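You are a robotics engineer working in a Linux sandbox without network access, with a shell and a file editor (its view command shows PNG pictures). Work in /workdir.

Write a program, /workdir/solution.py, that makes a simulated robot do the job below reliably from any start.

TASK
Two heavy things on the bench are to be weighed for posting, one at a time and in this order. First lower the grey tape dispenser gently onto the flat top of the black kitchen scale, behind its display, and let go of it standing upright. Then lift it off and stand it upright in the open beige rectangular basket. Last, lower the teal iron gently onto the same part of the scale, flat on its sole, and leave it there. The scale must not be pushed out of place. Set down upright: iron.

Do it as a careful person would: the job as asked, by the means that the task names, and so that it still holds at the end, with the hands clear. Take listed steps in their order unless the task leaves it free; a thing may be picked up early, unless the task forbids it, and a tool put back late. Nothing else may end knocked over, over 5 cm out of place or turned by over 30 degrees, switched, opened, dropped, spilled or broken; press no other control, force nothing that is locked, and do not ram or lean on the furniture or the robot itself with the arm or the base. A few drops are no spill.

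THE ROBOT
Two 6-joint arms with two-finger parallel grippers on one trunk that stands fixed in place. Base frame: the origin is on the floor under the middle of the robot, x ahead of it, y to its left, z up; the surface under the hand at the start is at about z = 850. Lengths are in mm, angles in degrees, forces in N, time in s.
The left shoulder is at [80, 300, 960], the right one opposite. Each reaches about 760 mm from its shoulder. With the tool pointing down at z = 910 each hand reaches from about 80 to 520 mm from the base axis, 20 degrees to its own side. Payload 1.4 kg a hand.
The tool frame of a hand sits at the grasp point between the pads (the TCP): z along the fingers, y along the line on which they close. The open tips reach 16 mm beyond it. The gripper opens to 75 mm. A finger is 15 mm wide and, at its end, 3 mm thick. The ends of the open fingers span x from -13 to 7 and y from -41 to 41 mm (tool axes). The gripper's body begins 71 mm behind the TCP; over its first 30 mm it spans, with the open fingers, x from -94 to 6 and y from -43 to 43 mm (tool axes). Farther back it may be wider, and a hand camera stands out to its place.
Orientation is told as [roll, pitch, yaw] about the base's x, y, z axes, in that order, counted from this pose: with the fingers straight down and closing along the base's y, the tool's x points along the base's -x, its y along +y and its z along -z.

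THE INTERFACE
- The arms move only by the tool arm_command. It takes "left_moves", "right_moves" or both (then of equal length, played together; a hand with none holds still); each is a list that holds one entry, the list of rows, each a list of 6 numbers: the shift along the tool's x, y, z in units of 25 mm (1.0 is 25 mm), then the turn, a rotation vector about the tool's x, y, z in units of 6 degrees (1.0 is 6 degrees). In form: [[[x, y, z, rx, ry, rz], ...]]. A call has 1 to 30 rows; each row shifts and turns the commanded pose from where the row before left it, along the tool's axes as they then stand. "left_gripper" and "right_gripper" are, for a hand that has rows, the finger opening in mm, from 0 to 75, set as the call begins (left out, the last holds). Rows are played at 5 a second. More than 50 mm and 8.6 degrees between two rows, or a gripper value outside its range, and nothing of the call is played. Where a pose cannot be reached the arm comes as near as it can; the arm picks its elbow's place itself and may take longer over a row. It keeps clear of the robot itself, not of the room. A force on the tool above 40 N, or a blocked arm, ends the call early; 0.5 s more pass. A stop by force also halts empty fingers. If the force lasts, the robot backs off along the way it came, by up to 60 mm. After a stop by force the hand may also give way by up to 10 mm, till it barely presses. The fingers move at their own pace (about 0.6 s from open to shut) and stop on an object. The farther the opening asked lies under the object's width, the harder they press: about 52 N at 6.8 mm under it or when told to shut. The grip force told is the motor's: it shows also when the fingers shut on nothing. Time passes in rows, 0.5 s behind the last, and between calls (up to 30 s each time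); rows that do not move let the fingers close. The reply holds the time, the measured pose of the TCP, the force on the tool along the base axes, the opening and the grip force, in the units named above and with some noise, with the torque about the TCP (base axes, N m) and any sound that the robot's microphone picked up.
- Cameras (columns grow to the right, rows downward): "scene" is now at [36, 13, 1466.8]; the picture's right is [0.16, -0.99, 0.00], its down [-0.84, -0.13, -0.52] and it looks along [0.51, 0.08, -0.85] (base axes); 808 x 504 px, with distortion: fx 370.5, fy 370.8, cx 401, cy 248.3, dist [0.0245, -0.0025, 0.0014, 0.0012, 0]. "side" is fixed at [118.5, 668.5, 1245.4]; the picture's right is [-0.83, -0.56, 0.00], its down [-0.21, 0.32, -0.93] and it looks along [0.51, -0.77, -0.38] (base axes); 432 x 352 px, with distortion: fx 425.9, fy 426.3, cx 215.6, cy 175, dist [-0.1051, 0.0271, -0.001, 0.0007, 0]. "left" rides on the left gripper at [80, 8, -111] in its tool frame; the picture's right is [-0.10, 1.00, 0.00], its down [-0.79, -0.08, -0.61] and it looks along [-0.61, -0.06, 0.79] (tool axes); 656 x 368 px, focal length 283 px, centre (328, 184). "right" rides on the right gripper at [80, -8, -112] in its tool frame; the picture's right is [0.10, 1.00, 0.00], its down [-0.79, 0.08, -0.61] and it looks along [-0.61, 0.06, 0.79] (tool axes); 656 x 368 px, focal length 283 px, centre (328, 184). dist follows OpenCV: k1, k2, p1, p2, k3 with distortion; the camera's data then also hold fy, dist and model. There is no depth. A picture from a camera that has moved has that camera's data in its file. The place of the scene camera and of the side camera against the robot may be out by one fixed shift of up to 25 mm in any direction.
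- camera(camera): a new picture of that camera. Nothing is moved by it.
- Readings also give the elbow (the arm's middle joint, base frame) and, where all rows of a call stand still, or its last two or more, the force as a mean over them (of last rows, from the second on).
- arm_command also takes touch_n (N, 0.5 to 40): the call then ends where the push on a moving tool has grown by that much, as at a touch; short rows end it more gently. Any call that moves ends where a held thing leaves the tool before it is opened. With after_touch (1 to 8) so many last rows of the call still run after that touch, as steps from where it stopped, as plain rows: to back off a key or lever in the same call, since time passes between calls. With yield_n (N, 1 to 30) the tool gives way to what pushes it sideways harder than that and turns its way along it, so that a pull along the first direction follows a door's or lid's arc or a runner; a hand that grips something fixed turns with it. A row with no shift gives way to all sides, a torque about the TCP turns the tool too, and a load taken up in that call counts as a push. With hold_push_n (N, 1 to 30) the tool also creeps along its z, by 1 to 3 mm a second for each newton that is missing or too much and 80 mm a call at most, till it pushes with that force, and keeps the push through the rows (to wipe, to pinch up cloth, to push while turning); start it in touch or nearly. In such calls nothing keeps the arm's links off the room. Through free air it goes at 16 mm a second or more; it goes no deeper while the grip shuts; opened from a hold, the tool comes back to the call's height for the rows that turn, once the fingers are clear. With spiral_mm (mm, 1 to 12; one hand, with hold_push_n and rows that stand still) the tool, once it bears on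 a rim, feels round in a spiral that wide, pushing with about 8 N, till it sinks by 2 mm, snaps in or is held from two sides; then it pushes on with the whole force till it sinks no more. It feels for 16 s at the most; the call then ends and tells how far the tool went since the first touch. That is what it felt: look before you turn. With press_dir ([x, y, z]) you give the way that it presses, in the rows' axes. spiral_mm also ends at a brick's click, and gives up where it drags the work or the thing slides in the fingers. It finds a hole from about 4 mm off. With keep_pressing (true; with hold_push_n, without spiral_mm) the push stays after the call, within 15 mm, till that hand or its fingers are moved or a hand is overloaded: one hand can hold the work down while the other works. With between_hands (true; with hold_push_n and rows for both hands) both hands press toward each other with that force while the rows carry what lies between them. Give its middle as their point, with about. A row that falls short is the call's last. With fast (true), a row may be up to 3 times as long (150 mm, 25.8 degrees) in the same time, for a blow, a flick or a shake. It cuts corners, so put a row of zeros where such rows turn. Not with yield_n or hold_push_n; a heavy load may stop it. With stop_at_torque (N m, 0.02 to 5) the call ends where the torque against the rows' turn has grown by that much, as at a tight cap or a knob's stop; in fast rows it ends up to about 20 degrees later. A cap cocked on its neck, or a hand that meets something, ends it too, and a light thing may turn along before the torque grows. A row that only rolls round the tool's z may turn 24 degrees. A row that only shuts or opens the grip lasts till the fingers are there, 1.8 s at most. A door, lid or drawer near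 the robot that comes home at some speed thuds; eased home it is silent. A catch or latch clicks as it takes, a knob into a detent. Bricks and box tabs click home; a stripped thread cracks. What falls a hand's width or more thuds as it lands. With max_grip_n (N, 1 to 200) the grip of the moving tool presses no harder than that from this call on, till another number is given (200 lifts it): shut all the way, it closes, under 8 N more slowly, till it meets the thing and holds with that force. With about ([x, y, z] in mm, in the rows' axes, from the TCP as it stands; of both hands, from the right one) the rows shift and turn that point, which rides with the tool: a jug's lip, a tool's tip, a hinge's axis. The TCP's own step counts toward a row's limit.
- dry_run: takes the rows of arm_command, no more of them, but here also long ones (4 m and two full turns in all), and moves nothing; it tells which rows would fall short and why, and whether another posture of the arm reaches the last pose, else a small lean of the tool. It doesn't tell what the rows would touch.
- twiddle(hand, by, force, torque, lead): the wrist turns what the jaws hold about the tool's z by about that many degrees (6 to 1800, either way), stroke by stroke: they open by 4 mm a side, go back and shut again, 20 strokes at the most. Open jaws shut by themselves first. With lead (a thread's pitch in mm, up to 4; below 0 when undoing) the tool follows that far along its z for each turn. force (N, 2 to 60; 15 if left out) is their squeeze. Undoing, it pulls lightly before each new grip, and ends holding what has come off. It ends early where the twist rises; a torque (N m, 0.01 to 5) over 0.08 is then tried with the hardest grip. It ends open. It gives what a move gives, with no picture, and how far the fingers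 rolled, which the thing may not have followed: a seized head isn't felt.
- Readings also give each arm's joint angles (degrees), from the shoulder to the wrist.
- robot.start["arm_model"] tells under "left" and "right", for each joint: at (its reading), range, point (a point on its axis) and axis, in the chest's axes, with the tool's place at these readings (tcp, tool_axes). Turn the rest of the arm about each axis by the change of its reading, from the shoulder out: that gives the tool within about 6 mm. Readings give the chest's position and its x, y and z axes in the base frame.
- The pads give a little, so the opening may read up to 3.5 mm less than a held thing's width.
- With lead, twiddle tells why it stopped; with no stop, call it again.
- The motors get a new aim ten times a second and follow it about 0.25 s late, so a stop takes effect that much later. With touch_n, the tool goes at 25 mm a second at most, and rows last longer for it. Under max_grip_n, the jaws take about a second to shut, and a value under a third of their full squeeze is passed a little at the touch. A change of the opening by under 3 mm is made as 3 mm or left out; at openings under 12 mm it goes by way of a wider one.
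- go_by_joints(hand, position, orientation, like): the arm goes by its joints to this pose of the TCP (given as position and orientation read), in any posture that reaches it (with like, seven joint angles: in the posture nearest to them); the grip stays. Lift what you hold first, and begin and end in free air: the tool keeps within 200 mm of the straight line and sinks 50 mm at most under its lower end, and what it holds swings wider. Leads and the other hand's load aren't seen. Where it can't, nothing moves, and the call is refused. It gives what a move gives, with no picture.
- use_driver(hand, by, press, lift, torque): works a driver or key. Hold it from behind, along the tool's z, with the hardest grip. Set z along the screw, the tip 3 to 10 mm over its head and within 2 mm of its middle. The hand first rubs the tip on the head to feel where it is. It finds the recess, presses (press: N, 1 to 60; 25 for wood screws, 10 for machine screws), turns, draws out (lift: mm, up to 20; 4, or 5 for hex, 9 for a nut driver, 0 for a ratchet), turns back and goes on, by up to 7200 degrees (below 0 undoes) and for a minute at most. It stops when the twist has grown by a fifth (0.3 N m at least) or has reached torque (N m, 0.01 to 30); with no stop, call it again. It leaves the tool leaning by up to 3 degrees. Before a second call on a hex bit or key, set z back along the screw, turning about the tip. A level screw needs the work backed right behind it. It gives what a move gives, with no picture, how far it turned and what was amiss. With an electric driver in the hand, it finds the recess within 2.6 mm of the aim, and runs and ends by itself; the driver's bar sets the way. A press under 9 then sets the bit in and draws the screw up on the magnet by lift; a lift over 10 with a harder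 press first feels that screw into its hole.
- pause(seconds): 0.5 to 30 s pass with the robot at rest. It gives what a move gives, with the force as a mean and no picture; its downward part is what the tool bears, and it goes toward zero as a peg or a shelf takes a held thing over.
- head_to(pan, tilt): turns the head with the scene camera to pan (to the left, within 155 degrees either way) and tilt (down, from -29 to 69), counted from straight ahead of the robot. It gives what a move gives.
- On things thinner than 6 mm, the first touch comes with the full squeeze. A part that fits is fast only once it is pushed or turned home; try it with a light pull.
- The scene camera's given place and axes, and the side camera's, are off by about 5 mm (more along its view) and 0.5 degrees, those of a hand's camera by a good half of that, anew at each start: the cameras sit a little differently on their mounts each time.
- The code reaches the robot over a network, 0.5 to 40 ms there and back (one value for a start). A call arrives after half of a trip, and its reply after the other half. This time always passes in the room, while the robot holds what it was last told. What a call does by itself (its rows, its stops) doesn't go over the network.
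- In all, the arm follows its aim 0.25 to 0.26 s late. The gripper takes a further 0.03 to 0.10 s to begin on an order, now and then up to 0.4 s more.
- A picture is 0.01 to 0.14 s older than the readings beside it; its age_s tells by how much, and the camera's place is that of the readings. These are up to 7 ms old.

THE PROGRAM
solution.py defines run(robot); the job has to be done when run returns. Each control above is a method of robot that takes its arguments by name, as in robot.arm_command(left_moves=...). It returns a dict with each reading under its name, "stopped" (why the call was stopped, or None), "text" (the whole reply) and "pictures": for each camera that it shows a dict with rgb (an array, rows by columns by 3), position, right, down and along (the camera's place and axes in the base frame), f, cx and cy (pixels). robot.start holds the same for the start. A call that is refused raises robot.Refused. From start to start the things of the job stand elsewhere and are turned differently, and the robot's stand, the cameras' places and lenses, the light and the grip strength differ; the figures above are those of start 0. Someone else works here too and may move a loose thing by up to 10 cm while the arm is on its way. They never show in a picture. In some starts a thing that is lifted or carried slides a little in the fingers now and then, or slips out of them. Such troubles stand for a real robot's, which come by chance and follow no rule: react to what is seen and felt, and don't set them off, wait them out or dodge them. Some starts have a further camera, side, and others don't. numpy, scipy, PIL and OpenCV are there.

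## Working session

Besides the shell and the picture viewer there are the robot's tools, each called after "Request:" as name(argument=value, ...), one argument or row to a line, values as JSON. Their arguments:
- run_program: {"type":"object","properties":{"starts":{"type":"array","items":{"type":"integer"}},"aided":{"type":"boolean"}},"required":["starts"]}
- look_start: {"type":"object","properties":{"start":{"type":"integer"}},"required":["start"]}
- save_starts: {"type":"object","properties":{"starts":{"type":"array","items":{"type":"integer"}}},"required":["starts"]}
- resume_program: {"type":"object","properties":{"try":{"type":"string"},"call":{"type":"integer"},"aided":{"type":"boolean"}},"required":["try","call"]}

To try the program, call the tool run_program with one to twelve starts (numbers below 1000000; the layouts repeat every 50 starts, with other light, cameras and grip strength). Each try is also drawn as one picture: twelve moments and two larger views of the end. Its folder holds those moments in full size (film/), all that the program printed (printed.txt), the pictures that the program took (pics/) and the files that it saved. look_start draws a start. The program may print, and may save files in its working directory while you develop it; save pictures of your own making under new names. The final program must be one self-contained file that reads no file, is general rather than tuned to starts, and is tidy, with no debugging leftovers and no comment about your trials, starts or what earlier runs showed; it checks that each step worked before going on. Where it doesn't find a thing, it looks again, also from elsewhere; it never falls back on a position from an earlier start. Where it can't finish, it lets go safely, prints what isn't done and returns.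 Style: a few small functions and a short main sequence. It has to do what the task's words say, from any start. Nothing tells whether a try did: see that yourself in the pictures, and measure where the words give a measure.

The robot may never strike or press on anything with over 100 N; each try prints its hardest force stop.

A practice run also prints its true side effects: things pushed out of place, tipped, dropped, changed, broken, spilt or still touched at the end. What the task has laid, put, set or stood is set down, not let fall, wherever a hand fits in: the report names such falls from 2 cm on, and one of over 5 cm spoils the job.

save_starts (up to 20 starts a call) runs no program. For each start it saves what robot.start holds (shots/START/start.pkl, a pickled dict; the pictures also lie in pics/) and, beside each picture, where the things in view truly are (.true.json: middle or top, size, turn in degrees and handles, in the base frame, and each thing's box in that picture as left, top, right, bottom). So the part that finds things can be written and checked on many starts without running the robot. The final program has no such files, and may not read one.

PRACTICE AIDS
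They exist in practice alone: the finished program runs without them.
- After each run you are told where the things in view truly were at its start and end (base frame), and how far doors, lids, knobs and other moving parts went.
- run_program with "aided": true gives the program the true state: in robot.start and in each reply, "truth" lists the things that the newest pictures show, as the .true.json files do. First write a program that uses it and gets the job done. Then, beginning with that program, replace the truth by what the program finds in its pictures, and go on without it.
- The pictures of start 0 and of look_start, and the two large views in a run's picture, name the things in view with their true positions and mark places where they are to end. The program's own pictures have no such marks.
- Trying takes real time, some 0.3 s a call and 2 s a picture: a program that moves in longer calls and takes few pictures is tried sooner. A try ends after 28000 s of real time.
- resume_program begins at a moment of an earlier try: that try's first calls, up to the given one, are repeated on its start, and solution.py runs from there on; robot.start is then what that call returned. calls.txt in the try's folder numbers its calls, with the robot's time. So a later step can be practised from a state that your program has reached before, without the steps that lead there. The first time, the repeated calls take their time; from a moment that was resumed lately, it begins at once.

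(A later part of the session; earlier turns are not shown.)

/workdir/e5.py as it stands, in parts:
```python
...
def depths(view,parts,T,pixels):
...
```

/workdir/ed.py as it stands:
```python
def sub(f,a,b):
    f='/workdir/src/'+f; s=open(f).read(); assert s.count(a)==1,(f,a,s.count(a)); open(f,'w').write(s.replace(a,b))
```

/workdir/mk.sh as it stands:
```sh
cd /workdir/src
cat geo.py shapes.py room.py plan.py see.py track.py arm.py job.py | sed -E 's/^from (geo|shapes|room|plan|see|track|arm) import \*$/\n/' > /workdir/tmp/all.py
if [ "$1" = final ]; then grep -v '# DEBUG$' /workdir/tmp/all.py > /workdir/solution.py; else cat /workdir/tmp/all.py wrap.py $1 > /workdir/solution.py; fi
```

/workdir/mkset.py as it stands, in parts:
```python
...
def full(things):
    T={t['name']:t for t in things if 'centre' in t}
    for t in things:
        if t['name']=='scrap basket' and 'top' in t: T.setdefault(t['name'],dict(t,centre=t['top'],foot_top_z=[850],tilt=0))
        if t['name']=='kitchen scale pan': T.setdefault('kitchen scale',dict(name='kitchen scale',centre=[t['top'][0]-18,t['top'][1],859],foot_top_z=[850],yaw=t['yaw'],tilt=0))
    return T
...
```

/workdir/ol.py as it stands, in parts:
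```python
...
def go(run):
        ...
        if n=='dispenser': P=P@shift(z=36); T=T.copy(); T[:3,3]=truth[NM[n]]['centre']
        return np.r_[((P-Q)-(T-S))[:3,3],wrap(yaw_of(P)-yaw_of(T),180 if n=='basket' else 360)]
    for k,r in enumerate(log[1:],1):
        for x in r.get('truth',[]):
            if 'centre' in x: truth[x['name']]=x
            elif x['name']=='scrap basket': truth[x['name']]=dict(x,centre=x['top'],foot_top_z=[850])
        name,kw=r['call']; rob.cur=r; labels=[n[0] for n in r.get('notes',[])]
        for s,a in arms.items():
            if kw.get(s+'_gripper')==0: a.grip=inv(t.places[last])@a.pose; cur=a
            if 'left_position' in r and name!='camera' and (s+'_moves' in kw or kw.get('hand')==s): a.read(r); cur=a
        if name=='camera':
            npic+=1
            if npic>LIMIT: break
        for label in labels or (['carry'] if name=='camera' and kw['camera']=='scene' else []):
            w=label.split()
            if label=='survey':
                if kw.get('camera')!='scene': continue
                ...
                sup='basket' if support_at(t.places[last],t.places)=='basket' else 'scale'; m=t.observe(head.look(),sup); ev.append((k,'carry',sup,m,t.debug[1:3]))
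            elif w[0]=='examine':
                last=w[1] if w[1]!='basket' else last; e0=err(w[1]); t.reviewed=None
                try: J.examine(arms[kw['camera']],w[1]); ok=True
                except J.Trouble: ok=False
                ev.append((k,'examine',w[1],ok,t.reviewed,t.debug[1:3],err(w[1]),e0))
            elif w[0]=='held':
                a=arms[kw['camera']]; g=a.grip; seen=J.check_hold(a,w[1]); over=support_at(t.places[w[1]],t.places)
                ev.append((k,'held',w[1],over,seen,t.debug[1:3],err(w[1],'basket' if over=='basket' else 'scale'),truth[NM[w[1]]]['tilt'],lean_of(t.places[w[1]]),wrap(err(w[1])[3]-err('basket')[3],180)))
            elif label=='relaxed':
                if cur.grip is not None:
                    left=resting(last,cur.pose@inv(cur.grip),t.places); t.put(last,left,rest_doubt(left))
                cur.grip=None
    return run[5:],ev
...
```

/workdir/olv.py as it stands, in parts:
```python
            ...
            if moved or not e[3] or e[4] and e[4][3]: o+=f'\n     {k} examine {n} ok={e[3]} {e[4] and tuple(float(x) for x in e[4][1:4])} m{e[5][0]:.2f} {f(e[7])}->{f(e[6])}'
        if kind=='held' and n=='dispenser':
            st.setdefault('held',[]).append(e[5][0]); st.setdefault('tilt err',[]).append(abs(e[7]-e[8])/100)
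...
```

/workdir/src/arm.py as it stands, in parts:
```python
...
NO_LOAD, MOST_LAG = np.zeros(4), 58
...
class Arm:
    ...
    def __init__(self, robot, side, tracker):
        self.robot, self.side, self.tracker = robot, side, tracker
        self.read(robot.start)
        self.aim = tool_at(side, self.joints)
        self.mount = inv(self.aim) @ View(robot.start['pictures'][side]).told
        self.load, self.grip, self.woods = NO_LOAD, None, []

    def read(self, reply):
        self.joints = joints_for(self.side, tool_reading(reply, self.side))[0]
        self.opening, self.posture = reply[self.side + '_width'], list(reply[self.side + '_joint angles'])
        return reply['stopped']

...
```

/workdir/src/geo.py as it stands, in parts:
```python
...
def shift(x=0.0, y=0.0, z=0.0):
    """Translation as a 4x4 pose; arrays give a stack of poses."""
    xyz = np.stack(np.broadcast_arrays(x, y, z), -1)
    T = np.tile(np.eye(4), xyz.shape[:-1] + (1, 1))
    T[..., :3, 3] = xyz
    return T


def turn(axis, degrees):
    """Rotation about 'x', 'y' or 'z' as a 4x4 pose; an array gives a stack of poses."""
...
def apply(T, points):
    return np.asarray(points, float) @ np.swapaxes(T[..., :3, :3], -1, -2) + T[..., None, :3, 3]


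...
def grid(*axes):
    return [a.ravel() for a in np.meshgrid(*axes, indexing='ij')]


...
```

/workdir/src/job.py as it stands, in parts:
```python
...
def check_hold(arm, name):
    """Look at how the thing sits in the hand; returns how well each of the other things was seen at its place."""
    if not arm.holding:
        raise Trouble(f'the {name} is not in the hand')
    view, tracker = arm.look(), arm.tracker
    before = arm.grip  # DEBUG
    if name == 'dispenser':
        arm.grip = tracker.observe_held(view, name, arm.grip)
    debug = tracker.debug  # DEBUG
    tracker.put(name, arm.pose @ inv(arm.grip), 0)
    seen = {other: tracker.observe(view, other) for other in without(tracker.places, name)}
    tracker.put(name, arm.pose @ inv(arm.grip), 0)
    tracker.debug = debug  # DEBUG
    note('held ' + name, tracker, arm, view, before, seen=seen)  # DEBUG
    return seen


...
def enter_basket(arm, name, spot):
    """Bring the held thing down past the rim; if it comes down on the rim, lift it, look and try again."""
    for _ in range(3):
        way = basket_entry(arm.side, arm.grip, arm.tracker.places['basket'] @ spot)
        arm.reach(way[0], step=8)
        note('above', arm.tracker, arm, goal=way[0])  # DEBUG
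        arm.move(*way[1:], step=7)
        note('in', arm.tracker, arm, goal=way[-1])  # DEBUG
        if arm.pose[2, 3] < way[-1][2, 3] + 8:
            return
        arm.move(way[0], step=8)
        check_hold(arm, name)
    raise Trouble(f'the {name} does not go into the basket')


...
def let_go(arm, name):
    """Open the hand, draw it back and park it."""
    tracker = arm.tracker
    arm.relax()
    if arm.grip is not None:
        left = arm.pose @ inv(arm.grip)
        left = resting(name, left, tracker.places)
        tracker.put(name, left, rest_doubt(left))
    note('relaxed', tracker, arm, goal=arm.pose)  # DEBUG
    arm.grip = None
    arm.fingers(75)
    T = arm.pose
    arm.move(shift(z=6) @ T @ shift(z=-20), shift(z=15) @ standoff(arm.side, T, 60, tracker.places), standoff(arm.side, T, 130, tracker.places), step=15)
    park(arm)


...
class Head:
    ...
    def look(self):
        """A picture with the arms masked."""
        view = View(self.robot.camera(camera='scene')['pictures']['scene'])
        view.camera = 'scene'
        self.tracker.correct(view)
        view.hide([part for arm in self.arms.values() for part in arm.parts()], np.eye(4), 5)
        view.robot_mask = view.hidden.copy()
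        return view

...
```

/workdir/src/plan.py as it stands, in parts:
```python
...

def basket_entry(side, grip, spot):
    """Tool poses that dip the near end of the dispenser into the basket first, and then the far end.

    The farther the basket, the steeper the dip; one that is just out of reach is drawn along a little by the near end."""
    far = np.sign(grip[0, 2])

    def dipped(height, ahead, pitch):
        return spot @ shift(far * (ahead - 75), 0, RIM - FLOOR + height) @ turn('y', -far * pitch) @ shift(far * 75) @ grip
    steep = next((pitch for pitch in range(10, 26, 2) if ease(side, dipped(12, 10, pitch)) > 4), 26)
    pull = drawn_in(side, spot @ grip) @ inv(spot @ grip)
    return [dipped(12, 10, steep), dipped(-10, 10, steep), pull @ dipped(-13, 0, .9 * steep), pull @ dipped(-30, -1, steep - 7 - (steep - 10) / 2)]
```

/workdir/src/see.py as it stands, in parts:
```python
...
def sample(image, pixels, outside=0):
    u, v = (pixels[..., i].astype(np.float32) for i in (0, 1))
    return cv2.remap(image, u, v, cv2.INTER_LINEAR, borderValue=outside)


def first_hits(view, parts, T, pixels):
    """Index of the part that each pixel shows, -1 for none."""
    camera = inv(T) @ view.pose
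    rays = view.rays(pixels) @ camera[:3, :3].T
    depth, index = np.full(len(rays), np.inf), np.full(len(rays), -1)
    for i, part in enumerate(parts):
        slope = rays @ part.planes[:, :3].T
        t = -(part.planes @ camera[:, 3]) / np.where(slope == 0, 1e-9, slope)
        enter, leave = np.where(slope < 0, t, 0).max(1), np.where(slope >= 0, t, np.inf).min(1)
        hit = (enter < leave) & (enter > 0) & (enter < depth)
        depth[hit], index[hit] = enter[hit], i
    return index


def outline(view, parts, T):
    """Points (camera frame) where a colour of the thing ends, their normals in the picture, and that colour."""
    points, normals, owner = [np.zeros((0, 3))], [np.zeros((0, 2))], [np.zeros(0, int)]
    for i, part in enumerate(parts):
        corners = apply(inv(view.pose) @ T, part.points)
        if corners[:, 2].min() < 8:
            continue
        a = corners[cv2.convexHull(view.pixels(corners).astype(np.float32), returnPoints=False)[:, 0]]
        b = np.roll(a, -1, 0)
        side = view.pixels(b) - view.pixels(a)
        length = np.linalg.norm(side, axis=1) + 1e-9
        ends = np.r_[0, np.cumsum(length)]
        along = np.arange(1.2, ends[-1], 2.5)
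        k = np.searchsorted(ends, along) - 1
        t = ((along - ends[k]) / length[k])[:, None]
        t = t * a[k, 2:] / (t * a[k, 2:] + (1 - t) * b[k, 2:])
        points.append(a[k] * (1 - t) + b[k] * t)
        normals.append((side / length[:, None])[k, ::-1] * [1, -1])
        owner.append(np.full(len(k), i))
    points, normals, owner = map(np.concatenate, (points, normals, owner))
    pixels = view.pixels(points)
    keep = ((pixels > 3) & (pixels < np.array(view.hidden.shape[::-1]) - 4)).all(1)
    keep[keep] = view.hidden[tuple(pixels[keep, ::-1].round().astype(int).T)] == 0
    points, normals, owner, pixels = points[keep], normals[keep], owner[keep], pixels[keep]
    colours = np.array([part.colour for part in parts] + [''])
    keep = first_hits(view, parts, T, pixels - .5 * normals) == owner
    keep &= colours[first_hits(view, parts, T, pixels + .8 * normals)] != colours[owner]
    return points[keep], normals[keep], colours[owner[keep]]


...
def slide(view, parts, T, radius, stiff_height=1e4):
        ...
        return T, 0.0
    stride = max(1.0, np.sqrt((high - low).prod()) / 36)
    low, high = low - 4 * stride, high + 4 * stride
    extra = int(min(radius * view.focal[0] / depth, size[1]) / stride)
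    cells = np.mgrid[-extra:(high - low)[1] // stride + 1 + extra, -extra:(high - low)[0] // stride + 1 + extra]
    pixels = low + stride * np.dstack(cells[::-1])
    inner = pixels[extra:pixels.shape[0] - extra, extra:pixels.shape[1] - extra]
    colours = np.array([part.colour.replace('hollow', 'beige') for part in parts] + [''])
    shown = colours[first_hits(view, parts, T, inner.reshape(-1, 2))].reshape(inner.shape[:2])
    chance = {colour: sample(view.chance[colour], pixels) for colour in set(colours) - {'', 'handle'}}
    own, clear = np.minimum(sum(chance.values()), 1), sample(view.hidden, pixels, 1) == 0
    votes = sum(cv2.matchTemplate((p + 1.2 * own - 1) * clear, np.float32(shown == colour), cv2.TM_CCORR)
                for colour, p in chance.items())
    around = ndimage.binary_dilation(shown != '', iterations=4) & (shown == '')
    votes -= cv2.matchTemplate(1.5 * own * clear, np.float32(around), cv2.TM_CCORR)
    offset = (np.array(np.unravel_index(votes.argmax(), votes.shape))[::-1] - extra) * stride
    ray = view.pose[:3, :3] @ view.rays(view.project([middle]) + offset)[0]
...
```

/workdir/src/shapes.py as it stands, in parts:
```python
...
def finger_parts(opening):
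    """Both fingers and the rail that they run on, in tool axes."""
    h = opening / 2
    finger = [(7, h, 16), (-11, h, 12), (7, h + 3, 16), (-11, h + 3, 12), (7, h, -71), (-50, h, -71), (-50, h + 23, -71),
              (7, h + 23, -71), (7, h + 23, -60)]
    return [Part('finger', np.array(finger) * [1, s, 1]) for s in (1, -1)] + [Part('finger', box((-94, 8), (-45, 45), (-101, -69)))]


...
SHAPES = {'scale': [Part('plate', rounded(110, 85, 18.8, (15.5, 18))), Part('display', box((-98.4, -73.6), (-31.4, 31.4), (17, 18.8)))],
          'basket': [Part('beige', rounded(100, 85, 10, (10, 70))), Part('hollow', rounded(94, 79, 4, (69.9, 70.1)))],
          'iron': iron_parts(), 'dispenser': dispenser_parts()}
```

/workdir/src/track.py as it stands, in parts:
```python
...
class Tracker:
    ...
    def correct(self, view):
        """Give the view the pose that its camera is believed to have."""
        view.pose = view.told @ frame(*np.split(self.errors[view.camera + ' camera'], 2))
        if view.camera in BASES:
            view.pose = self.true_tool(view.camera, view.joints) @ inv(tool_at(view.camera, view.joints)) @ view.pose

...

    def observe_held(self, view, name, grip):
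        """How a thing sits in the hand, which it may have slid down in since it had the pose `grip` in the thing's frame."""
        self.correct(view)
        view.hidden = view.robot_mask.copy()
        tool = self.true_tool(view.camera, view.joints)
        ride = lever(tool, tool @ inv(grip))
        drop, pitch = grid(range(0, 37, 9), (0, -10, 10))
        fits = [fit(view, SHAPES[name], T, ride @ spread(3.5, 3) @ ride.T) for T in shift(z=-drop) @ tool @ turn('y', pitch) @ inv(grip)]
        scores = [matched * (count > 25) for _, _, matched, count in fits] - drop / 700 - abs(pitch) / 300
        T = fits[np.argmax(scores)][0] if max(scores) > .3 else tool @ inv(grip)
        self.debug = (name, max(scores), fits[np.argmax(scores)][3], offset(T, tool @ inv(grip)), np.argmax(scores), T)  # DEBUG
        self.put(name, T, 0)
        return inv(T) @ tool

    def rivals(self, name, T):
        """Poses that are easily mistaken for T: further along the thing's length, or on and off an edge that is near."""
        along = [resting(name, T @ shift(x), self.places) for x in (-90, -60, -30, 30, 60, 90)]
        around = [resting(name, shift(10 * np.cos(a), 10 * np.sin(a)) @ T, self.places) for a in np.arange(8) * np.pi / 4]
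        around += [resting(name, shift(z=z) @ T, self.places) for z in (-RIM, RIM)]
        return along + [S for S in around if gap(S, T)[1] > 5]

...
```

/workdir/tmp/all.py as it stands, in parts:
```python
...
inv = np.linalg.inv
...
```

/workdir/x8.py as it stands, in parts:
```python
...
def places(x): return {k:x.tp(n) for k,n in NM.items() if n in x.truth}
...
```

```bash
cd /workdir && export OMP_NUM_THREADS=1 OPENBLAS_NUM_THREADS=1 && python3 - <<'EOF'
from ed import sub
s=open('src/see.py').read()
a=s.index('def first_hits'); b=s.index('def outline')
s=s[:a]+'''def depths(view, parts, T, pixels):
    """How far behind each pixel each of the parts lies; a last row stands for the background."""
    camera = inv(T) @ view.pose
    rays = view.rays(pixels) @ camera[:3, :3].T
    rows = []
    for part in parts:
        slope = rays @ part.planes[:, :3].T
        t = -(part.planes @ camera[:, 3]) / np.where(slope == 0, 1e-9, slope)
        enter, leave = np.where(slope < 0, t, 0).max(1), np.where(slope >= 0, t, np.inf).min(1)
        rows.append(np.where((enter < leave) & (enter > 0), enter, np.inf))
    return np.array([*rows, np.full(len(rays), 1e6)])


'''+s[b:]
s=s.replace("first_hits(view, parts, T, pixels - .5 * normals)","depths(view, parts, T, pixels - .5 * normals).argmin(0)").replace("first_hits(view, parts, T, pixels + .8 * normals)","depths(view, parts, T, pixels + .8 * normals).argmin(0)").replace("first_hits(view, parts, T, inner.reshape(-1, 2))","depths(view, parts, T, inner.reshape(-1, 2)).argmin(0)")
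s+='''

def grain(view, blur):
    """The direction of the edge at each pixel, as a vector at twice its angle that is about 1 long on a clear edge."""
    v, u = np.gradient(cv2.GaussianBlur(view.log, (0, 0), 1), axis=(0, 1))
    field = np.dstack([(u * u - v * v).sum(2), (2 * u * v).sum(2)]) / ((u * u + v * v).sum(2, keepdims=True) + .015 ** 2)
    return cv2.GaussianBlur(field, (0, 0), blur)


class Hold:
    """Follows a thing's slide between the pads, by the edges that it showed in the hand's camera when it was gripped."""

    SEARCHES = ((4, np.arange(-8, 9, 2), np.arange(0, 46, 1.5), np.arange(-18, 19, 1.5)), (1.5, *[np.arange(-2, 2.1, .5)] * 3))

    def __init__(self, view, parts, tool, grip, opening):
        field = grain(view, 1)
        pixels = np.argwhere(np.linalg.norm(field, axis=2) > .4)[::5, ::-1]
        depth = depths(view, parts, tool @ inv(grip), pixels).min(0)
        own = np.flatnonzero(depth < depths(view, finger_parts(opening - 4), tool, pixels).min(0))
        own = own[::len(own) // 500 + 1]
        self.points, self.grain = view.rays(pixels[own]) * depth[own, None], field[tuple(pixels[own, ::-1].T)]
        self.first = self.grip = grip

    def grip_in(self, view, tool):
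        """The tool's pose in the thing's frame, as a later picture shows it."""
        mount, down = inv(view.pose) @ tool, -self.first[2, :3] * (1, 0, 1)
        best = np.zeros(3)
        for blur, *steps in self.SEARCHES:
            tries = np.transpose(grid(*steps)) + best
            slides = shift(*(tries[:, :2] @ [np.cross(down, (0, 1, 0)), down]).T) @ turn('y', tries[:, 2])
            seen = sample(grain(view, blur), view.pixels(apply(mount @ slides @ inv(mount), self.points)))
            scores = (seen * self.grain).sum((1, 2)) / (self.grain ** 2).sum() - np.abs(tries) @ (2, 1, 1) / 1200
            best = tries[scores.argmax()]
        if scores.max() > .3:
            self.grip = self.first @ inv(slides[scores.argmax()])
        return self.grip
'''
open('src/see.py','w').write(s)
s=open('src/track.py').read(); a=s.index('    def observe_held'); b=s.index('    def rivals'); open('src/track.py','w').write(s[:a]+s[b:])
sub('job.py',"""    if name == 'dispenser':
        arm.grip = tracker.observe_held(view, name, arm.grip)
    debug = tracker.debug  # DEBUG
""","""    tracker.correct(view)
    arm.hold = arm.hold or Hold(view, SHAPES[name], arm.pose, arm.grip, arm.opening)
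    arm.grip = arm.hold.grip_in(view, arm.pose)
""")
sub('job.py',"    tracker.debug = debug  # DEBUG\n","    tracker.debug = (name, *arm.hold.debug)  # DEBUG\n")
sub('see.py',"        if scores.max() > .3:\n","        self.debug = (scores.max(), len(self.points), best, 0)  # DEBUG\n        if scores.max() > .3:\n")
sub('job.py',"    arm.grip = None\n","    arm.grip = arm.hold = None\n")
sub('arm.py',"self.load, self.grip, self.woods = NO_LOAD, None, []","self.load, self.grip, self.hold, self.woods = NO_LOAD, None, None, []")
sub('plan.py',"def basket_entry(side, grip, spot):","def basket_entry(side, grip, spot, margin=0):")
sub('plan.py',"""    The farther the basket, the steeper the dip; one that is just out of reach is drawn along a little by the near end.\"\"\"""","""    The farther the basket, the steeper the dip; one that is just out of reach is drawn along a little by the near end.
    Each end keeps `margin` mm more from its wall while it passes the rim.\"\"\"""")
sub('plan.py',"""    return [dipped(12, 10, steep), dipped(-10, 10, steep), pull @ dipped(-13, 0, .9 * steep), pull @ dipped(-30, -1, steep - 7 - (steep - 10) / 2)]""",
"""    return [dipped(12 + margin / 2, 10 + margin, steep), dipped(-10, 10 + margin, steep),
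            pull @ dipped(-13, -margin, .9 * steep), pull @ dipped(-30, -1 - margin, steep / 2 - 2)]""")
sub('job.py',"""    for _ in range(3):
        way = basket_entry(arm.side, arm.grip, arm.tracker.places['basket'] @ spot)""","""    for margin in (0, 7, 14):
        way = basket_entry(arm.side, arm.grip, arm.tracker.places['basket'] @ spot, margin)""")
EOF
sed -i 's/cur.grip=None/cur.grip=cur.hold=None/; s/a.grip=inv(t.places\[last\])@a.pose; cur=a/a.grip=inv(t.places[last])@a.pose; a.hold=None; cur=a/; s/t.debug\[1:3\],err(w\[1\],/t.debug[1:4],err(w[1],/' ol.py
sed -i "s/if kind=='held' and n=='dispenser':/if kind=='held' and (abs(e[7]-e[8])>3 or abs(e[6][2])>7 or e[5][0]<.45 or abs(e[5][2]).max()>4): o+=f'\\\\n     {k} held {n} {e[3]} s{e[5][0]:.2f} n{e[5][1]} {f(e[5][2])} err{f(e[6])} tilt {e[7]}\/{e[8]:.0f}'\n        if kind=='held' and n=='dispenser':/" olv.py
time python3 ol.py a 037 038 && python3 olv.py a
```

```text
037_start50 first[4 3 -1] over[-4 -1 0] 2 ba0.61
037_start52 first[1 2 -0]
     21 held D scale s0.55 n460 [0 11 -3] err[-3 2 2 -1] tilt 7/4
     66 held D basket s0.66 n477 [-2 8 2] err[1 1 1 0] tilt 4/5 over[-1 -1 -1] 1 ba0.73
     150 held iron scale s0.53 n467 [2 2 -1] err[-4 2 10 1] tilt 2/1
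037_start54 first[1 4 -0] over[-4 -2 2] 1 ba0.91
     122 held iron None s0.88 n474 [0 0 0] err[3 -1 10 1] tilt 2/0
037_start55 first[-2 4 1] over[-1 0 6] -0 ba0.00
     159 held iron None s0.87 n434 [1 0 -0] err[8 1 11 1] tilt 3/4
     172 held iron scale s0.54 n434 [0 2 -6] err[-12 15 12 -1] tilt 6/4
037_start56 first[3 2 -1] over[-2 -3 -3] 0 ba0.00
037_start58 first[3 5 0] over[-2 -4 -2] -0 ba0.70
     110 held iron None s0.83 n496 [5 2 -2] err[5 -7 8 -1] tilt 3/3
     139 held iron scale s0.67 n496 [10 10 -2] err[4 8 -2 -0] tilt 4/0
037_start59 first[-0 4 0] over[-2 -2 -1] 1 ba0.64
037_start60 first[4 3 0]
     10 examine D ok=False (-0.08, -0.06, 0.0) m0.05 [-1 74 -0 0]->[-2 73 0 0] over[-3 -3 1] 1 ba0.70
     129 held iron None s0.81 n417 [4 1 -3] err[3 -3 10 -0] tilt 3/3
     144 held iron scale s0.65 n417 [4 2 -4] err[-1 10 12 -1] tilt 5/2
038_start53 first[1 2 0] over[-2 -2 -1] 0 ba0.71
038_start57 first[4 2 -0] over[-4 0 1] -0 ba0.90
038_start61 first[1 -0 -0]
     63 held D basket s0.37 n467 [-0 0 -18] err[-1 -1 8 -0] tilt 22/29 over[1 1 -8] 0 ba0.51
     65 held D basket s0.37 n467 [0 4 -16] err[1 -1 5 -0] tilt 22/27
     68 held D basket s0.41 n467 [0 -0 -19] err[0 -1 8 -0] tilt 18/25
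     70 held D scale s0.42 n467 [-1 0 -18] err[-3 -0 8 -0] tilt 10/16
     116 held D basket s0.62 n493 [-0 1 -6] err[1 0 1 -1] tilt 9/11
     118 held D scale s0.68 n493 [-0 1 -6] err[-2 -0 3 0] tilt 1/2
038_start63 first[-2 1 0] over[-1 2 -1] -1 ba0.67
038_start64 first[2 3 -0]
     10 examine D ok=False (-0.2, -0.11, 0.0) m0.05 [-57 55 -0 -11]->[-58 56 -0 -12] over[-2 -2 -1] 0 ba0.79
038_start65 first[-0 1 -0] over[1 1 2] 0 ba0.87
     146 examine D ok=False None m0.00 [2 1 0 -1]->[4 -1 0 -1]
     164 examine D ok=False None m0.00 [5 -0 0 -1]->[5 -1 0 -1]
     182 examine D ok=False None m0.00 [6 -1 0 -1]->[6 -1 0 -1]
     200 examine D ok=False None m0.00 [7 -1 0 -1]->[7 -1 0 -1]
038_start67 first[12 2 -2]
     10 examine D ok=False (0.18, 1.02, 1.0) m0.80 [-54 26 -0 2]->[5 5 0 1] over[6 -2 -1] 2 ba0.80
038_start68 first[3 6 -0] over[1 -1 3] -0 ba0.86
     142 held iron None s0.85 n449 [9 4 -5] err[13 -1 15 -1] tilt 6/4
     154 held iron scale s0.66 n449 [0 0 0] err[-2 3 16 -2] tilt 8/0
038_start69 first[7 2 -1] over[-6 -3 -0] 0 ba0.69
find scale         n 17 [109 110 114 118 120 122]
find basket        n 17 [73 76 81 91 98 100]
firstx             n 17 [-2 -2 -1 2 5 12]
find iron          n 30 [68 70 86 112 116 117]
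find dispenser     n 78 [49 54 80 93 104 112]
examine dispenser  n 97 [0 0 56 68 80 88]
review dispenser   n 93 [54 60 67 84 102 114]
keep scale         n 74 [81 84 89 92 94 95]
keep basket        n 74 [58 60 68 77 83 86]
held               n162 [37 54 62 82 95 96]
tilt err           n162 [0 0 0 0 1 7]
examine basket     n 60 [54 57 63 77 84 89]
over xy            n 17 [1 1 1 3 5 7]
examine iron       n 24 [44 45 48 68 78 82]
review iron        n 24 [44 48 54 81 99 105]
carry scale        n  4 [94 94 94 94 94 95]
carry basket       n 14 [54 55 56 69 79 80]
real	5m12.320s
user	9m40.041s
sys	0m15.541s
```

```bash
cd /workdir && python3 - <<'EOF'
from ed import sub
sub('see.py',"np.abs(tries) @ (2, 1, 1) / 1200","np.linalg.norm(tries * (2.5, 1, 1.5), axis=1) / 700")
EOF
sh mk.sh && python3 -c "import solution" && cp -r src old/src_ctx8b
```

```text
(no output)
```

Request:
run_program(
  starts=[57,61,63,65,67],
  aided=true,
)

```text
start 57: the program ran to its end; ended at 314 s after 199 calls; force stops 0; side effects: none; picture: runs/040_start57/film.png
truly, at the start (base frame, mm): tape dispenser middle [368.0, 162.0, 886.0], turned 1.0 degrees; kitchen scale pan top [478.0, 0.0, 868.0], turned -90.0 degrees; scrap basket top [758.0, 173.0, 856.0], turned -135.0 degrees; iron middle [362.0, -258.0, 926.0], turned -76.0 degrees; iron heat dial middle [366.0, -273.0, 929.0], turned to 0.0 degrees (shut 0.0, open 270.0); felt square middle [442.0, 438.0, 851.0], its own corners [[350.0, 548.0, 851.0], [331.0, 352.0, 851.0], [528.0, 332.0, 852.0], [548.0, 528.0, 851.0]], 100% lying open; kitchen scale tare button middle [374.0, -55.0, 869.0], slid to -0.0 (shut 0.0, open 2.0); kitchen scale middle [460.0, 0.0, 859.0], turned -90.0 degrees; linen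 square middle [715.0, 436.0, 851.0], its own corners [[606.0, 533.0, 852.0], [615.0, 338.0, 851.0], [812.0, 346.0, 853.0], [803.0, 540.0, 853.0]], 100% lying open; tailors chalk drawer middle [536.0, 47.0, 688.0], slid to 0.0 (shut 0.0, open 382.0); scrap basket middle [758.0, 173.0, 885.0], turned -135.0 degrees
truly, at the end (base frame, mm): tape dispenser middle [757.0, 163.0, 892.0], turned -165.0 degrees; kitchen scale pan top [478.0, 0.0, 868.0], turned -90.0 degrees; iron middle [488.0, 9.0, 944.0], turned -82.0 degrees; foil board middle [170.0, -650.0, 852.0], turned -180.0 degrees; embossing mill crank middle [50.0, -733.0, 1001.0], turned to 0.0 degrees (shut 0.0, open 1080.0); felt square middle [442.0, 438.0, 851.0], its own corners [[350.0, 548.0, 851.0], [331.0, 352.0, 851.0], [528.0, 332.0, 852.0], [548.0, 528.0, 851.0]], 100% lying open; drum carder crank middle [546.0, 720.0, 996.0], turned to 0.0 degrees (shut 0.0, open 360.0); embossing mill bed middle [150.0, -850.0, 885.0], slid to 0.0 (shut 0.0, open 200.0); foil board middle [-70.0, -650.0, 852.0], turned -180.0 degrees; embossing mill pattern roll middle [50.0, -850.0, 916.0], turned to 0.0 degrees (shut 0.0, open 360.0)
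truly, parts that move: iron heat dial turns from 0 (shut) to 270 (open) degrees: 0 at the start, 0 to 0 on the way, 0 at the end; kitchen scale tare button slides from 0 (shut) to 2 (open) mm: -0 at the start, -0 to -0 on the way, -0 at the end; tailors chalk drawer slides from 0 (shut) to 382 (open) mm: 0 at the start, 0 to 0 on the way, 0 at the end; drum carder crank turns from 0 (shut) to 360 (open) degrees: 0 at the start, 0 to 0 on the way, 0 at the end; embossing mill crank turns from 0 (shut) to 1080 (open) degrees: 0 at the start, 0 to 0 on the way, 0 at the end; embossing mill bed slides from 0 (shut) to 200 (open) mm: 0 at the start, 0 to 0 on the way, 0 at the end; embossing mill pattern roll turns from 0 (shut) to 360 (open) degrees: 0 at the start, 0 to 0 on the way, 0 at the end; big beads drawer slides from 0 (shut) to 382 (open) mm: 0 at the start, 0 to 0 on the way, 0 at the end

start 61: the program ran to its end; ended at 236 s after 135 calls; force stops 0; side effects: none; picture: runs/040_start61/film.png
truly, at the start (base frame, mm): tape dispenser middle [419.0, 150.0, 886.0], turned 13.0 degrees; kitchen scale pan top [478.0, 0.0, 868.0], turned -90.0 degrees; scrap basket top [683.0, 185.0, 856.0], turned -180.0 degrees; iron middle [398.0, -243.0, 926.0], turned 84.0 degrees; iron heat dial middle [400.0, -228.0, 929.0], turned to 0.0 degrees (shut 0.0, open 270.0); felt square middle [442.0, 438.0, 851.0], its own corners [[350.0, 548.0, 851.0], [331.0, 352.0, 851.0], [528.0, 332.0, 852.0], [548.0, 528.0, 851.0]], 100% lying open; kitchen scale tare button middle [374.0, -55.0, 869.0], slid to -0.0 (shut 0.0, open 2.0); kitchen scale middle [460.0, 0.0, 859.0], turned -90.0 degrees; scrap basket middle [683.0, 185.0, 885.0], turned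 -180.0 degrees; linen square middle [715.0, 436.0, 851.0], its own corners [[606.0, 533.0, 852.0], [615.0, 338.0, 851.0], [812.0, 346.0, 853.0], [803.0, 540.0, 853.0]], 100% lying open; tailors chalk drawer middle [536.0, 47.0, 688.0], slid to 0.0 (shut 0.0, open 382.0)
truly, at the end (base frame, mm): tape dispenser middle [670.0, 189.0, 892.0], turned 0.0 degrees; scrap basket top [683.0, 185.0, 856.0], turned -180.0 degrees; iron middle [483.0, 10.0, 944.0], turned 90.0 degrees; foil board middle [170.0, -650.0, 852.0], turned -180.0 degrees; felt square middle [442.0, 438.0, 851.0], its own corners [[350.0, 548.0, 851.0], [331.0, 352.0, 851.0], [528.0, 332.0, 852.0], [548.0, 528.0, 851.0]], 100% lying open; drum carder crank middle [546.0, 720.0, 996.0], turned to 0.0 degrees (shut 0.0, open 360.0); embossing mill bed middle [150.0, -850.0, 885.0], slid to 0.0 (shut 0.0, open 200.0)
truly, parts that move: iron heat dial turns from 0 (shut) to 270 (open) degrees: 0 at the start, 0 to 0 on the way, 0 at the end; kitchen scale tare button slides from 0 (shut) to 2 (open) mm: -0 at the start, -0 to -0 on the way, -0 at the end; tailors chalk drawer slides from 0 (shut) to 382 (open) mm: 0 at the start, 0 to 0 on the way, 0 at the end; drum carder crank turns from 0 (shut) to 360 (open) degrees: 0 at the start, 0 to 0 on the way, 0 at the end; big beads drawer slides from 0 (shut) to 382 (open) mm: 0 at the start, 0 to 0 on the way, 0 at the end; embossing mill bed slides from 0 (shut) to 200 (open) mm: 0 at the start, 0 to 0 on the way, 0 at the end

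start 63: the program ran to its end; ended at 252 s after 172 calls; force stops 0; side effects: none; picture: runs/040_start63/film.png
truly, at the start (base frame, mm): tape dispenser middle [458.0, 205.0, 886.0], turned -119.0 degrees; kitchen scale pan top [578.0, 0.0, 868.0], turned -90.0 degrees; scrap basket top [731.0, 204.0, 856.0], turned 170.0 degrees; iron middle [501.0, -294.0, 926.0], turned 148.0 degrees; iron heat dial middle [488.0, -286.0, 929.0], turned to 0.0 degrees (shut 0.0, open 270.0); felt square middle [542.0, 438.0, 851.0], its own corners [[450.0, 548.0, 851.0], [431.0, 352.0, 851.0], [628.0, 332.0, 852.0], [648.0, 528.0, 851.0]], 100% lying open; foil board middle [270.0, -650.0, 852.0], turned -180.0 degrees; kitchen scale middle [560.0, 0.0, 859.0], turned -90.0 degrees; scrap basket middle [731.0, 204.0, 885.0], turned 170.0 degrees; kitchen scale tare button middle [474.0, -55.0, 869.0], slid to -0.0 (shut 0.0, open 2.0); tailors chalk drawer middle [636.0, 47.0, 688.0], slid to 0.0 (shut 0.0, open 382.0); foil board middle [30.0, -650.0, 852.0], turned -180.0 degrees; linen square middle [815.0, 436.0, 851.0], its own corners [[706.0, 533.0, 852.0], [715.0, 338.0, 851.0], [912.0, 346.0, 853.0], [903.0, 540.0, 853.0]], 100% lying open
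truly, at the end (base frame, mm): tape dispenser middle [739.0, 208.0, 892.0], turned 171.0 degrees; kitchen scale pan top [578.0, 0.0, 868.0], turned -90.0 degrees; iron middle [566.0, -18.0, 944.0], turned -96.0 degrees; embossing mill crank middle [150.0, -733.0, 1001.0], turned to 0.0 degrees (shut 0.0, open 1080.0); foil board middle [270.0, -650.0, 852.0], turned -180.0 degrees; embossing mill bed middle [250.0, -850.0, 885.0], slid to 0.0 (shut 0.0, open 200.0); felt square middle [542.0, 438.0, 851.0], its own corners [[450.0, 548.0, 851.0], [431.0, 352.0, 851.0], [628.0, 332.0, 852.0], [648.0, 528.0, 851.0]], 100% lying open
truly, parts that move: iron heat dial turns from 0 (shut) to 270 (open) degrees: 0 at the start, 0 to 0 on the way, 0 at the end; kitchen scale tare button slides from 0 (shut) to 2 (open) mm: -0 at the start, -0 to -0 on the way, -0 at the end; tailors chalk drawer slides from 0 (shut) to 382 (open) mm: 0 at the start, 0 to 0 on the way, 0 at the end; embossing mill bed slides from 0 (shut) to 200 (open) mm: 0 at the start, 0 to 0 on the way, 0 at the end; big beads drawer slides from 0 (shut) to 382 (open) mm: 0 at the start, 0 to 0 on the way, 0 at the end; embossing mill crank turns from 0 (shut) to 1080 (open) degrees: 0 at the start, 0 to 0 on the way, 0 at the end

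start 65: the program ran to its end; ended at 323 s after 190 calls; force stops 0; side effects: none; picture: runs/040_start65/film.png
truly, at the start (base frame, mm): tape dispenser middle [382.0, 112.0, 886.0], turned -68.0 degrees; kitchen scale pan top [478.0, -100.0, 868.0], turned -90.0 degrees; scrap basket top [735.0, 95.0, 856.0], turned 81.0 degrees; iron middle [470.0, -365.0, 926.0], turned -44.0 degrees; felt square middle [442.0, 338.0, 851.0], its own corners [[350.0, 448.0, 851.0], [331.0, 252.0, 851.0], [528.0, 232.0, 852.0], [548.0, 428.0, 851.0]], 100% lying open; kitchen scale tare button middle [374.0, -155.0, 869.0], slid to -0.0 (shut 0.0, open 2.0); iron heat dial middle [481.0, -375.0, 929.0], turned to 0.0 degrees (shut 0.0, open 270.0); kitchen scale middle [460.0, -100.0, 859.0], turned -90.0 degrees; linen square middle [715.0, 336.0, 851.0], its own corners [[606.0, 433.0, 852.0], [615.0, 238.0, 851.0], [812.0, 246.0, 853.0], [803.0, 440.0, 853.0]], 100% lying open; drum carder crank middle [546.0, 620.0, 996.0], turned to 0.0 degrees (shut 0.0, open 360.0); tailors chalk drawer middle [536.0, -53.0, 688.0], slid to 0.0 (shut 0.0, open 382.0); scrap basket middle [735.0, 95.0, 885.0], turned 81.0 degrees; drum carder drum middle [650.0, 620.0, 960.0], turned to 0.0 degrees (shut 0.0, open 360.0)
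truly, at the end (base frame, mm): tape dispenser middle [739.0, 111.0, 892.0], turned 171.0 degrees; kitchen scale pan top [478.0, -100.0, 868.0], turned -90.0 degrees; iron middle [476.0, -111.0, 944.0], turned 84.0 degrees; drum carder crank middle [546.0, 620.0, 996.0], turned to 0.0 degrees (shut 0.0, open 360.0); foil board middle [170.0, -750.0, 852.0], turned -180.0 degrees; felt square middle [442.0, 338.0, 851.0], its own corners [[350.0, 448.0, 851.0], [331.0, 252.0, 851.0], [528.0, 232.0, 852.0], [548.0, 428.0, 851.0]], 100% lying open; wool feed board middle [470.0, 820.0, 862.0], turned -90.0 degrees; drum carder drum middle [650.0, 620.0, 960.0], turned to 0.0 degrees (shut 0.0, open 360.0); kitchen scale tare button middle [374.0, -155.0, 869.0], slid to -0.0 (shut 0.0, open 2.0)
truly, parts that move: kitchen scale tare button slides from 0 (shut) to 2 (open) mm: -0 at the start, -0 to -0 on the way, -0 at the end; iron heat dial turns from 0 (shut) to 270 (open) degrees: 0 at the start, 0 to 0 on the way, 0 at the end; drum carder crank turns from 0 (shut) to 360 (open) degrees: 0 at the start, 0 to 0 on the way, 0 at the end; tailors chalk drawer slides from 0 (shut) to 382 (open) mm: 0 at the start, 0 to 0 on the way, 0 at the end; drum carder drum turns from 0 (shut) to 360 (open) degrees: 0 at the start, 0 to 0 on the way, 0 at the end; embossing mill crank turns from 0 (shut) to 1080 (open) degrees: 0 at the start, 0 to 0 on the way, 0 at the end; big beads drawer slides from 0 (shut) to 382 (open) mm: 0 at the start, 0 to 0 on the way, 0 at the end

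start 67: the program ran to its end; ended at 255 s after 179 calls; force stops 0; side effects: none; picture: runs/040_start67/film.png
truly, at the start (base frame, mm): tape dispenser middle [455.0, 143.0, 886.0], turned -177.0 degrees; kitchen scale pan top [528.0, -100.0, 868.0], turned -90.0 degrees; scrap basket top [753.0, 114.0, 856.0], turned 92.0 degrees; iron middle [585.0, -406.0, 926.0], turned -28.0 degrees; felt square middle [492.0, 338.0, 851.0], its own corners [[400.0, 448.0, 851.0], [381.0, 252.0, 851.0], [578.0, 232.0, 852.0], [598.0, 428.0, 851.0]], 100% lying open; kitchen scale tare button middle [424.0, -155.0, 869.0], slid to -0.0 (shut 0.0, open 2.0); kitchen scale middle [510.0, -100.0, 859.0], turned -90.0 degrees; iron heat dial middle [598.0, -413.0, 929.0], turned to 0.0 degrees (shut 0.0, open 270.0); tailors chalk drawer middle [586.0, -53.0, 688.0], slid to 0.0 (shut 0.0, open 382.0); linen square middle [765.0, 336.0, 851.0], its own corners [[656.0, 433.0, 852.0], [665.0, 238.0, 851.0], [862.0, 246.0, 853.0], [853.0, 440.0, 853.0]], 100% lying open; scrap basket middle [753.0, 114.0, 885.0], turned 92.0 degrees; drum carder drum middle [700.0, 620.0, 960.0], turned to 0.0 degrees (shut 0.0, open 360.0)
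truly, at the end (base frame, mm): tape dispenser middle [758.0, 112.0, 892.0], turned -179.0 degrees; scrap basket top [755.0, 114.0, 856.0], turned 92.0 degrees; iron middle [531.0, -96.0, 944.0], turned 83.0 degrees; foil board middle [220.0, -750.0, 852.0], turned -180.0 degrees; embossing mill crank middle [100.0, -833.0, 1001.0], turned to 0.0 degrees (shut 0.0, open 1080.0); drum carder crank middle [596.0, 620.0, 996.0], turned to 0.0 degrees (shut 0.0, open 360.0); felt square middle [492.0, 338.0, 851.0], its own corners [[400.0, 448.0, 851.0], [381.0, 252.0, 851.0], [578.0, 232.0, 852.0], [598.0, 428.0, 851.0]], 100% lying open
truly, parts that move: kitchen scale tare button slides from 0 (shut) to 2 (open) mm: -0 at the start, -0 to -0 on the way, -0 at the end; iron heat dial turns from 0 (shut) to 270 (open) degrees: 0 at the start, 0 to 0 on the way, 0 at the end; tailors chalk drawer slides from 0 (shut) to 382 (open) mm: 0 at the start, 0 to 0 on the way, 0 at the end; drum carder drum turns from 0 (shut) to 360 (open) degrees: 0 at the start, 0 to 0 on the way, 0 at the end; embossing mill crank turns from 0 (shut) to 1080 (open) degrees: 0 at the start, 0 to 0 on the way, 0 at the end; drum carder crank turns from 0 (shut) to 360 (open) degrees: 0 at the start, 0 to 0 on the way, 0 at the end; big beads drawer slides from 0 (shut) to 382 (open) mm: 0 at the start, 0 to 0 on the way, 0 at the end
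```

```bash
cd /workdir && ls && cat mk.sh s.sh o.sh && wc -l src/*.py && sh s.sh 040
```

```text
a1.py
a2.py
a3.py
a4.py
a5.py
a6.py
a7.py
a8.py
a9.py
b1.py
b2.py
b3.py
c1.py
c2.py
c3.py
c4.py
c5.py
calib.py
cs.py
cstat.py
data.py
e1.py
e2.py
e3.py
e4.py
e5.py
ed.py
fr.py
fr2.py
hc.py
kin.py
lag.py
lag2.py
lag3.py
lag4.py
lag5.py
lag6.py
lg.py
lj.py
lj2.py
mk.sh
mkpairs.py
mkset.py
models.py
mont.py
o.sh
ol.py
old
olv.py
p1.py
p2.py
pics
q1.py
q2.py
q3.py
q4.py
q5.py
q6.py
q7.py
q8.py
rp.py
runs
s.sh
shots
showc.py
solution.py
src
start0
t1.py
t2.py
t3.py
t4.py
t5.py
t6.py
tab.py
tmp
vis.py
vs.py
vw.py
x1.py
x2.py
x3.py
x4.py
x5.py
x6.py
x7.py
x8.py
xlib.py
cd /workdir/src
cat geo.py shapes.py room.py plan.py see.py track.py arm.py job.py | sed -E 's/^from (geo|shapes|room|plan|see|track|arm) import \*$/\n/' > /workdir/tmp/all.py
if [ "$1" = final ]; then grep -v '# DEBUG$' /workdir/tmp/all.py > /workdir/solution.py; else cat /workdir/tmp/all.py wrap.py $1 > /workdir/solution.py; fi
# very short view: plans, troubles, surveys
for d in runs/$1*; do echo "== $d"; grep -E "PLAN|Trouble|!!|SCALE|LEAN|END|Error|review|Traceback|not done|${2:-NOTHING}" $d/out.txt | sed -E 's/\|sc\[[^|]*//; s/ +/ /g; s/\[ /[/g; s/stopped in row/row/; s/; the commanded pose.*//; s/dispenser/D/g; s/ x ?[0-9.]+ d\[[^]]*\]//; s/\. / /g; s/\.\]/]/g' | cut -c1-130; done
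# short view of a run's log: o.sh RUN [exclude pattern]
for d in runs/$1*; do echo "== $d"; grep -v -E "${2:-NOTHING}" $d/out.txt | sed -E 's/\|sc\[[^|]*//; s/\|ba\[[^|S]*//; s/ +/ /g; s/\[ /[/g; s/stopped in row/row/; s/; the commanded pose.*//; s/dispenser/D/g; s/ x ?[0-9.]+ d\[[^]]*\]//; s/\. / /g; s/\.\]/]/g' | cut -c1-150; done
  167 src/arm.py
   36 src/cal.py
   30 src/dev.py
  162 src/geo.py
  292 src/job.py
  135 src/plan.py
  103 src/room.py
  265 src/see.py
   79 src/shapes.py
  132 src/track.py
   48 src/wrap.py
   32 src/x10.py
   11 src/x11.py
   40 src/x9.py
   66 src/xarm.py
 1598 total
== runs/040_start57
PLAN left D ['scale', 'basket'] 1.07 [2 0 22] 10 spot [18 -0] 85
 !! 51.5 row 14 (left hand): the held thing left the tool
Trouble: row 14 (left hand): the held thing left the tool
 !! 53.6 None [('left hand out of reach, approached as far as the arm can', 'row 1 (row 1: joint 4 at its end (1 is at the shoulde
 !! 54.9 None [('left hand out of reach, approached as far as the arm can', 'row 4 (row 4: joint 4 at its end (1 is at the shoulde
 !! 56.9 None [('left hand out of reach, approached as far as the arm can', 'row 4 (row 4: joint 4 at its end (1 is at the shoulde
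PLAN left D ['scale', 'basket'] 0.99 [2 0 22] 10 spot [18 0] 85
PLAN left D ['basket'] 0.74 [34 0 67] 66 spot [-4 -6] 150
PLAN right iron ['scale'] 0.08 [6.1 0.7 126 ] 28 spot [18 -0] -80
END 314.2
== runs/040_start61
PLAN left D ['scale', 'basket'] 0.45 [2 0 22] 30 spot [18 0] 0
PLAN left D ['basket'] 0.41 [8 0 25] 47 spot [-12 0] 0
PLAN right iron ['scale'] 0.06 [13.3 -1 120.6] 41 spot [18 0] 90
 review ('iron', np.float64(0.67), np.float64(0.67), np.False_, array([0., 0]))
END 236.0
== runs/040_start63
PLAN left D ['scale', 'basket'] 0.26 [16 0 27] 47 spot [18 -0] 180
PLAN left D ['basket'] 0.16 [22 0 32] 53 spot [4 0] 180
 review ('D', np.float64(0.59), np.float64(0.61), np.False_, array([4., 1]))
PLAN right iron ['scale'] 0.22 [13.6 3 121.1] 51 spot [18 0] -95
END 251.8
== runs/040_start65
PLAN turn 5.29 0.9 [2 0 22] 10
PLAN left D ['scale', 'basket'] 0.92 [10 0 23] 40 spot [18 0] 125
PLAN left D ['basket'] 0.85 [34 0 67] 66 spot [16 0] 90
PLAN right iron ['scale'] 0.09 [13.3 0 120.5] 40 spot [18 0] 85
END 323.4
== runs/040_start67
PLAN left D ['scale', 'basket'] 0.88 [10 0 23] 40 spot [18 -0] 125
PLAN left D ['basket'] 0.86 [34 0 67] 66 spot [-0 0] 90
PLAN right iron ['scale'] 0.1 [13.3 -1 120.6] 41 spot [18 0] 85
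 review ('iron', np.float64(0.28), np.float64(0.53), np.False_, array([22., 1]))
 review ('iron', np.float64(0.42), np.float64(0.42), np.False_, array([0., 0]))
END 255.0
```

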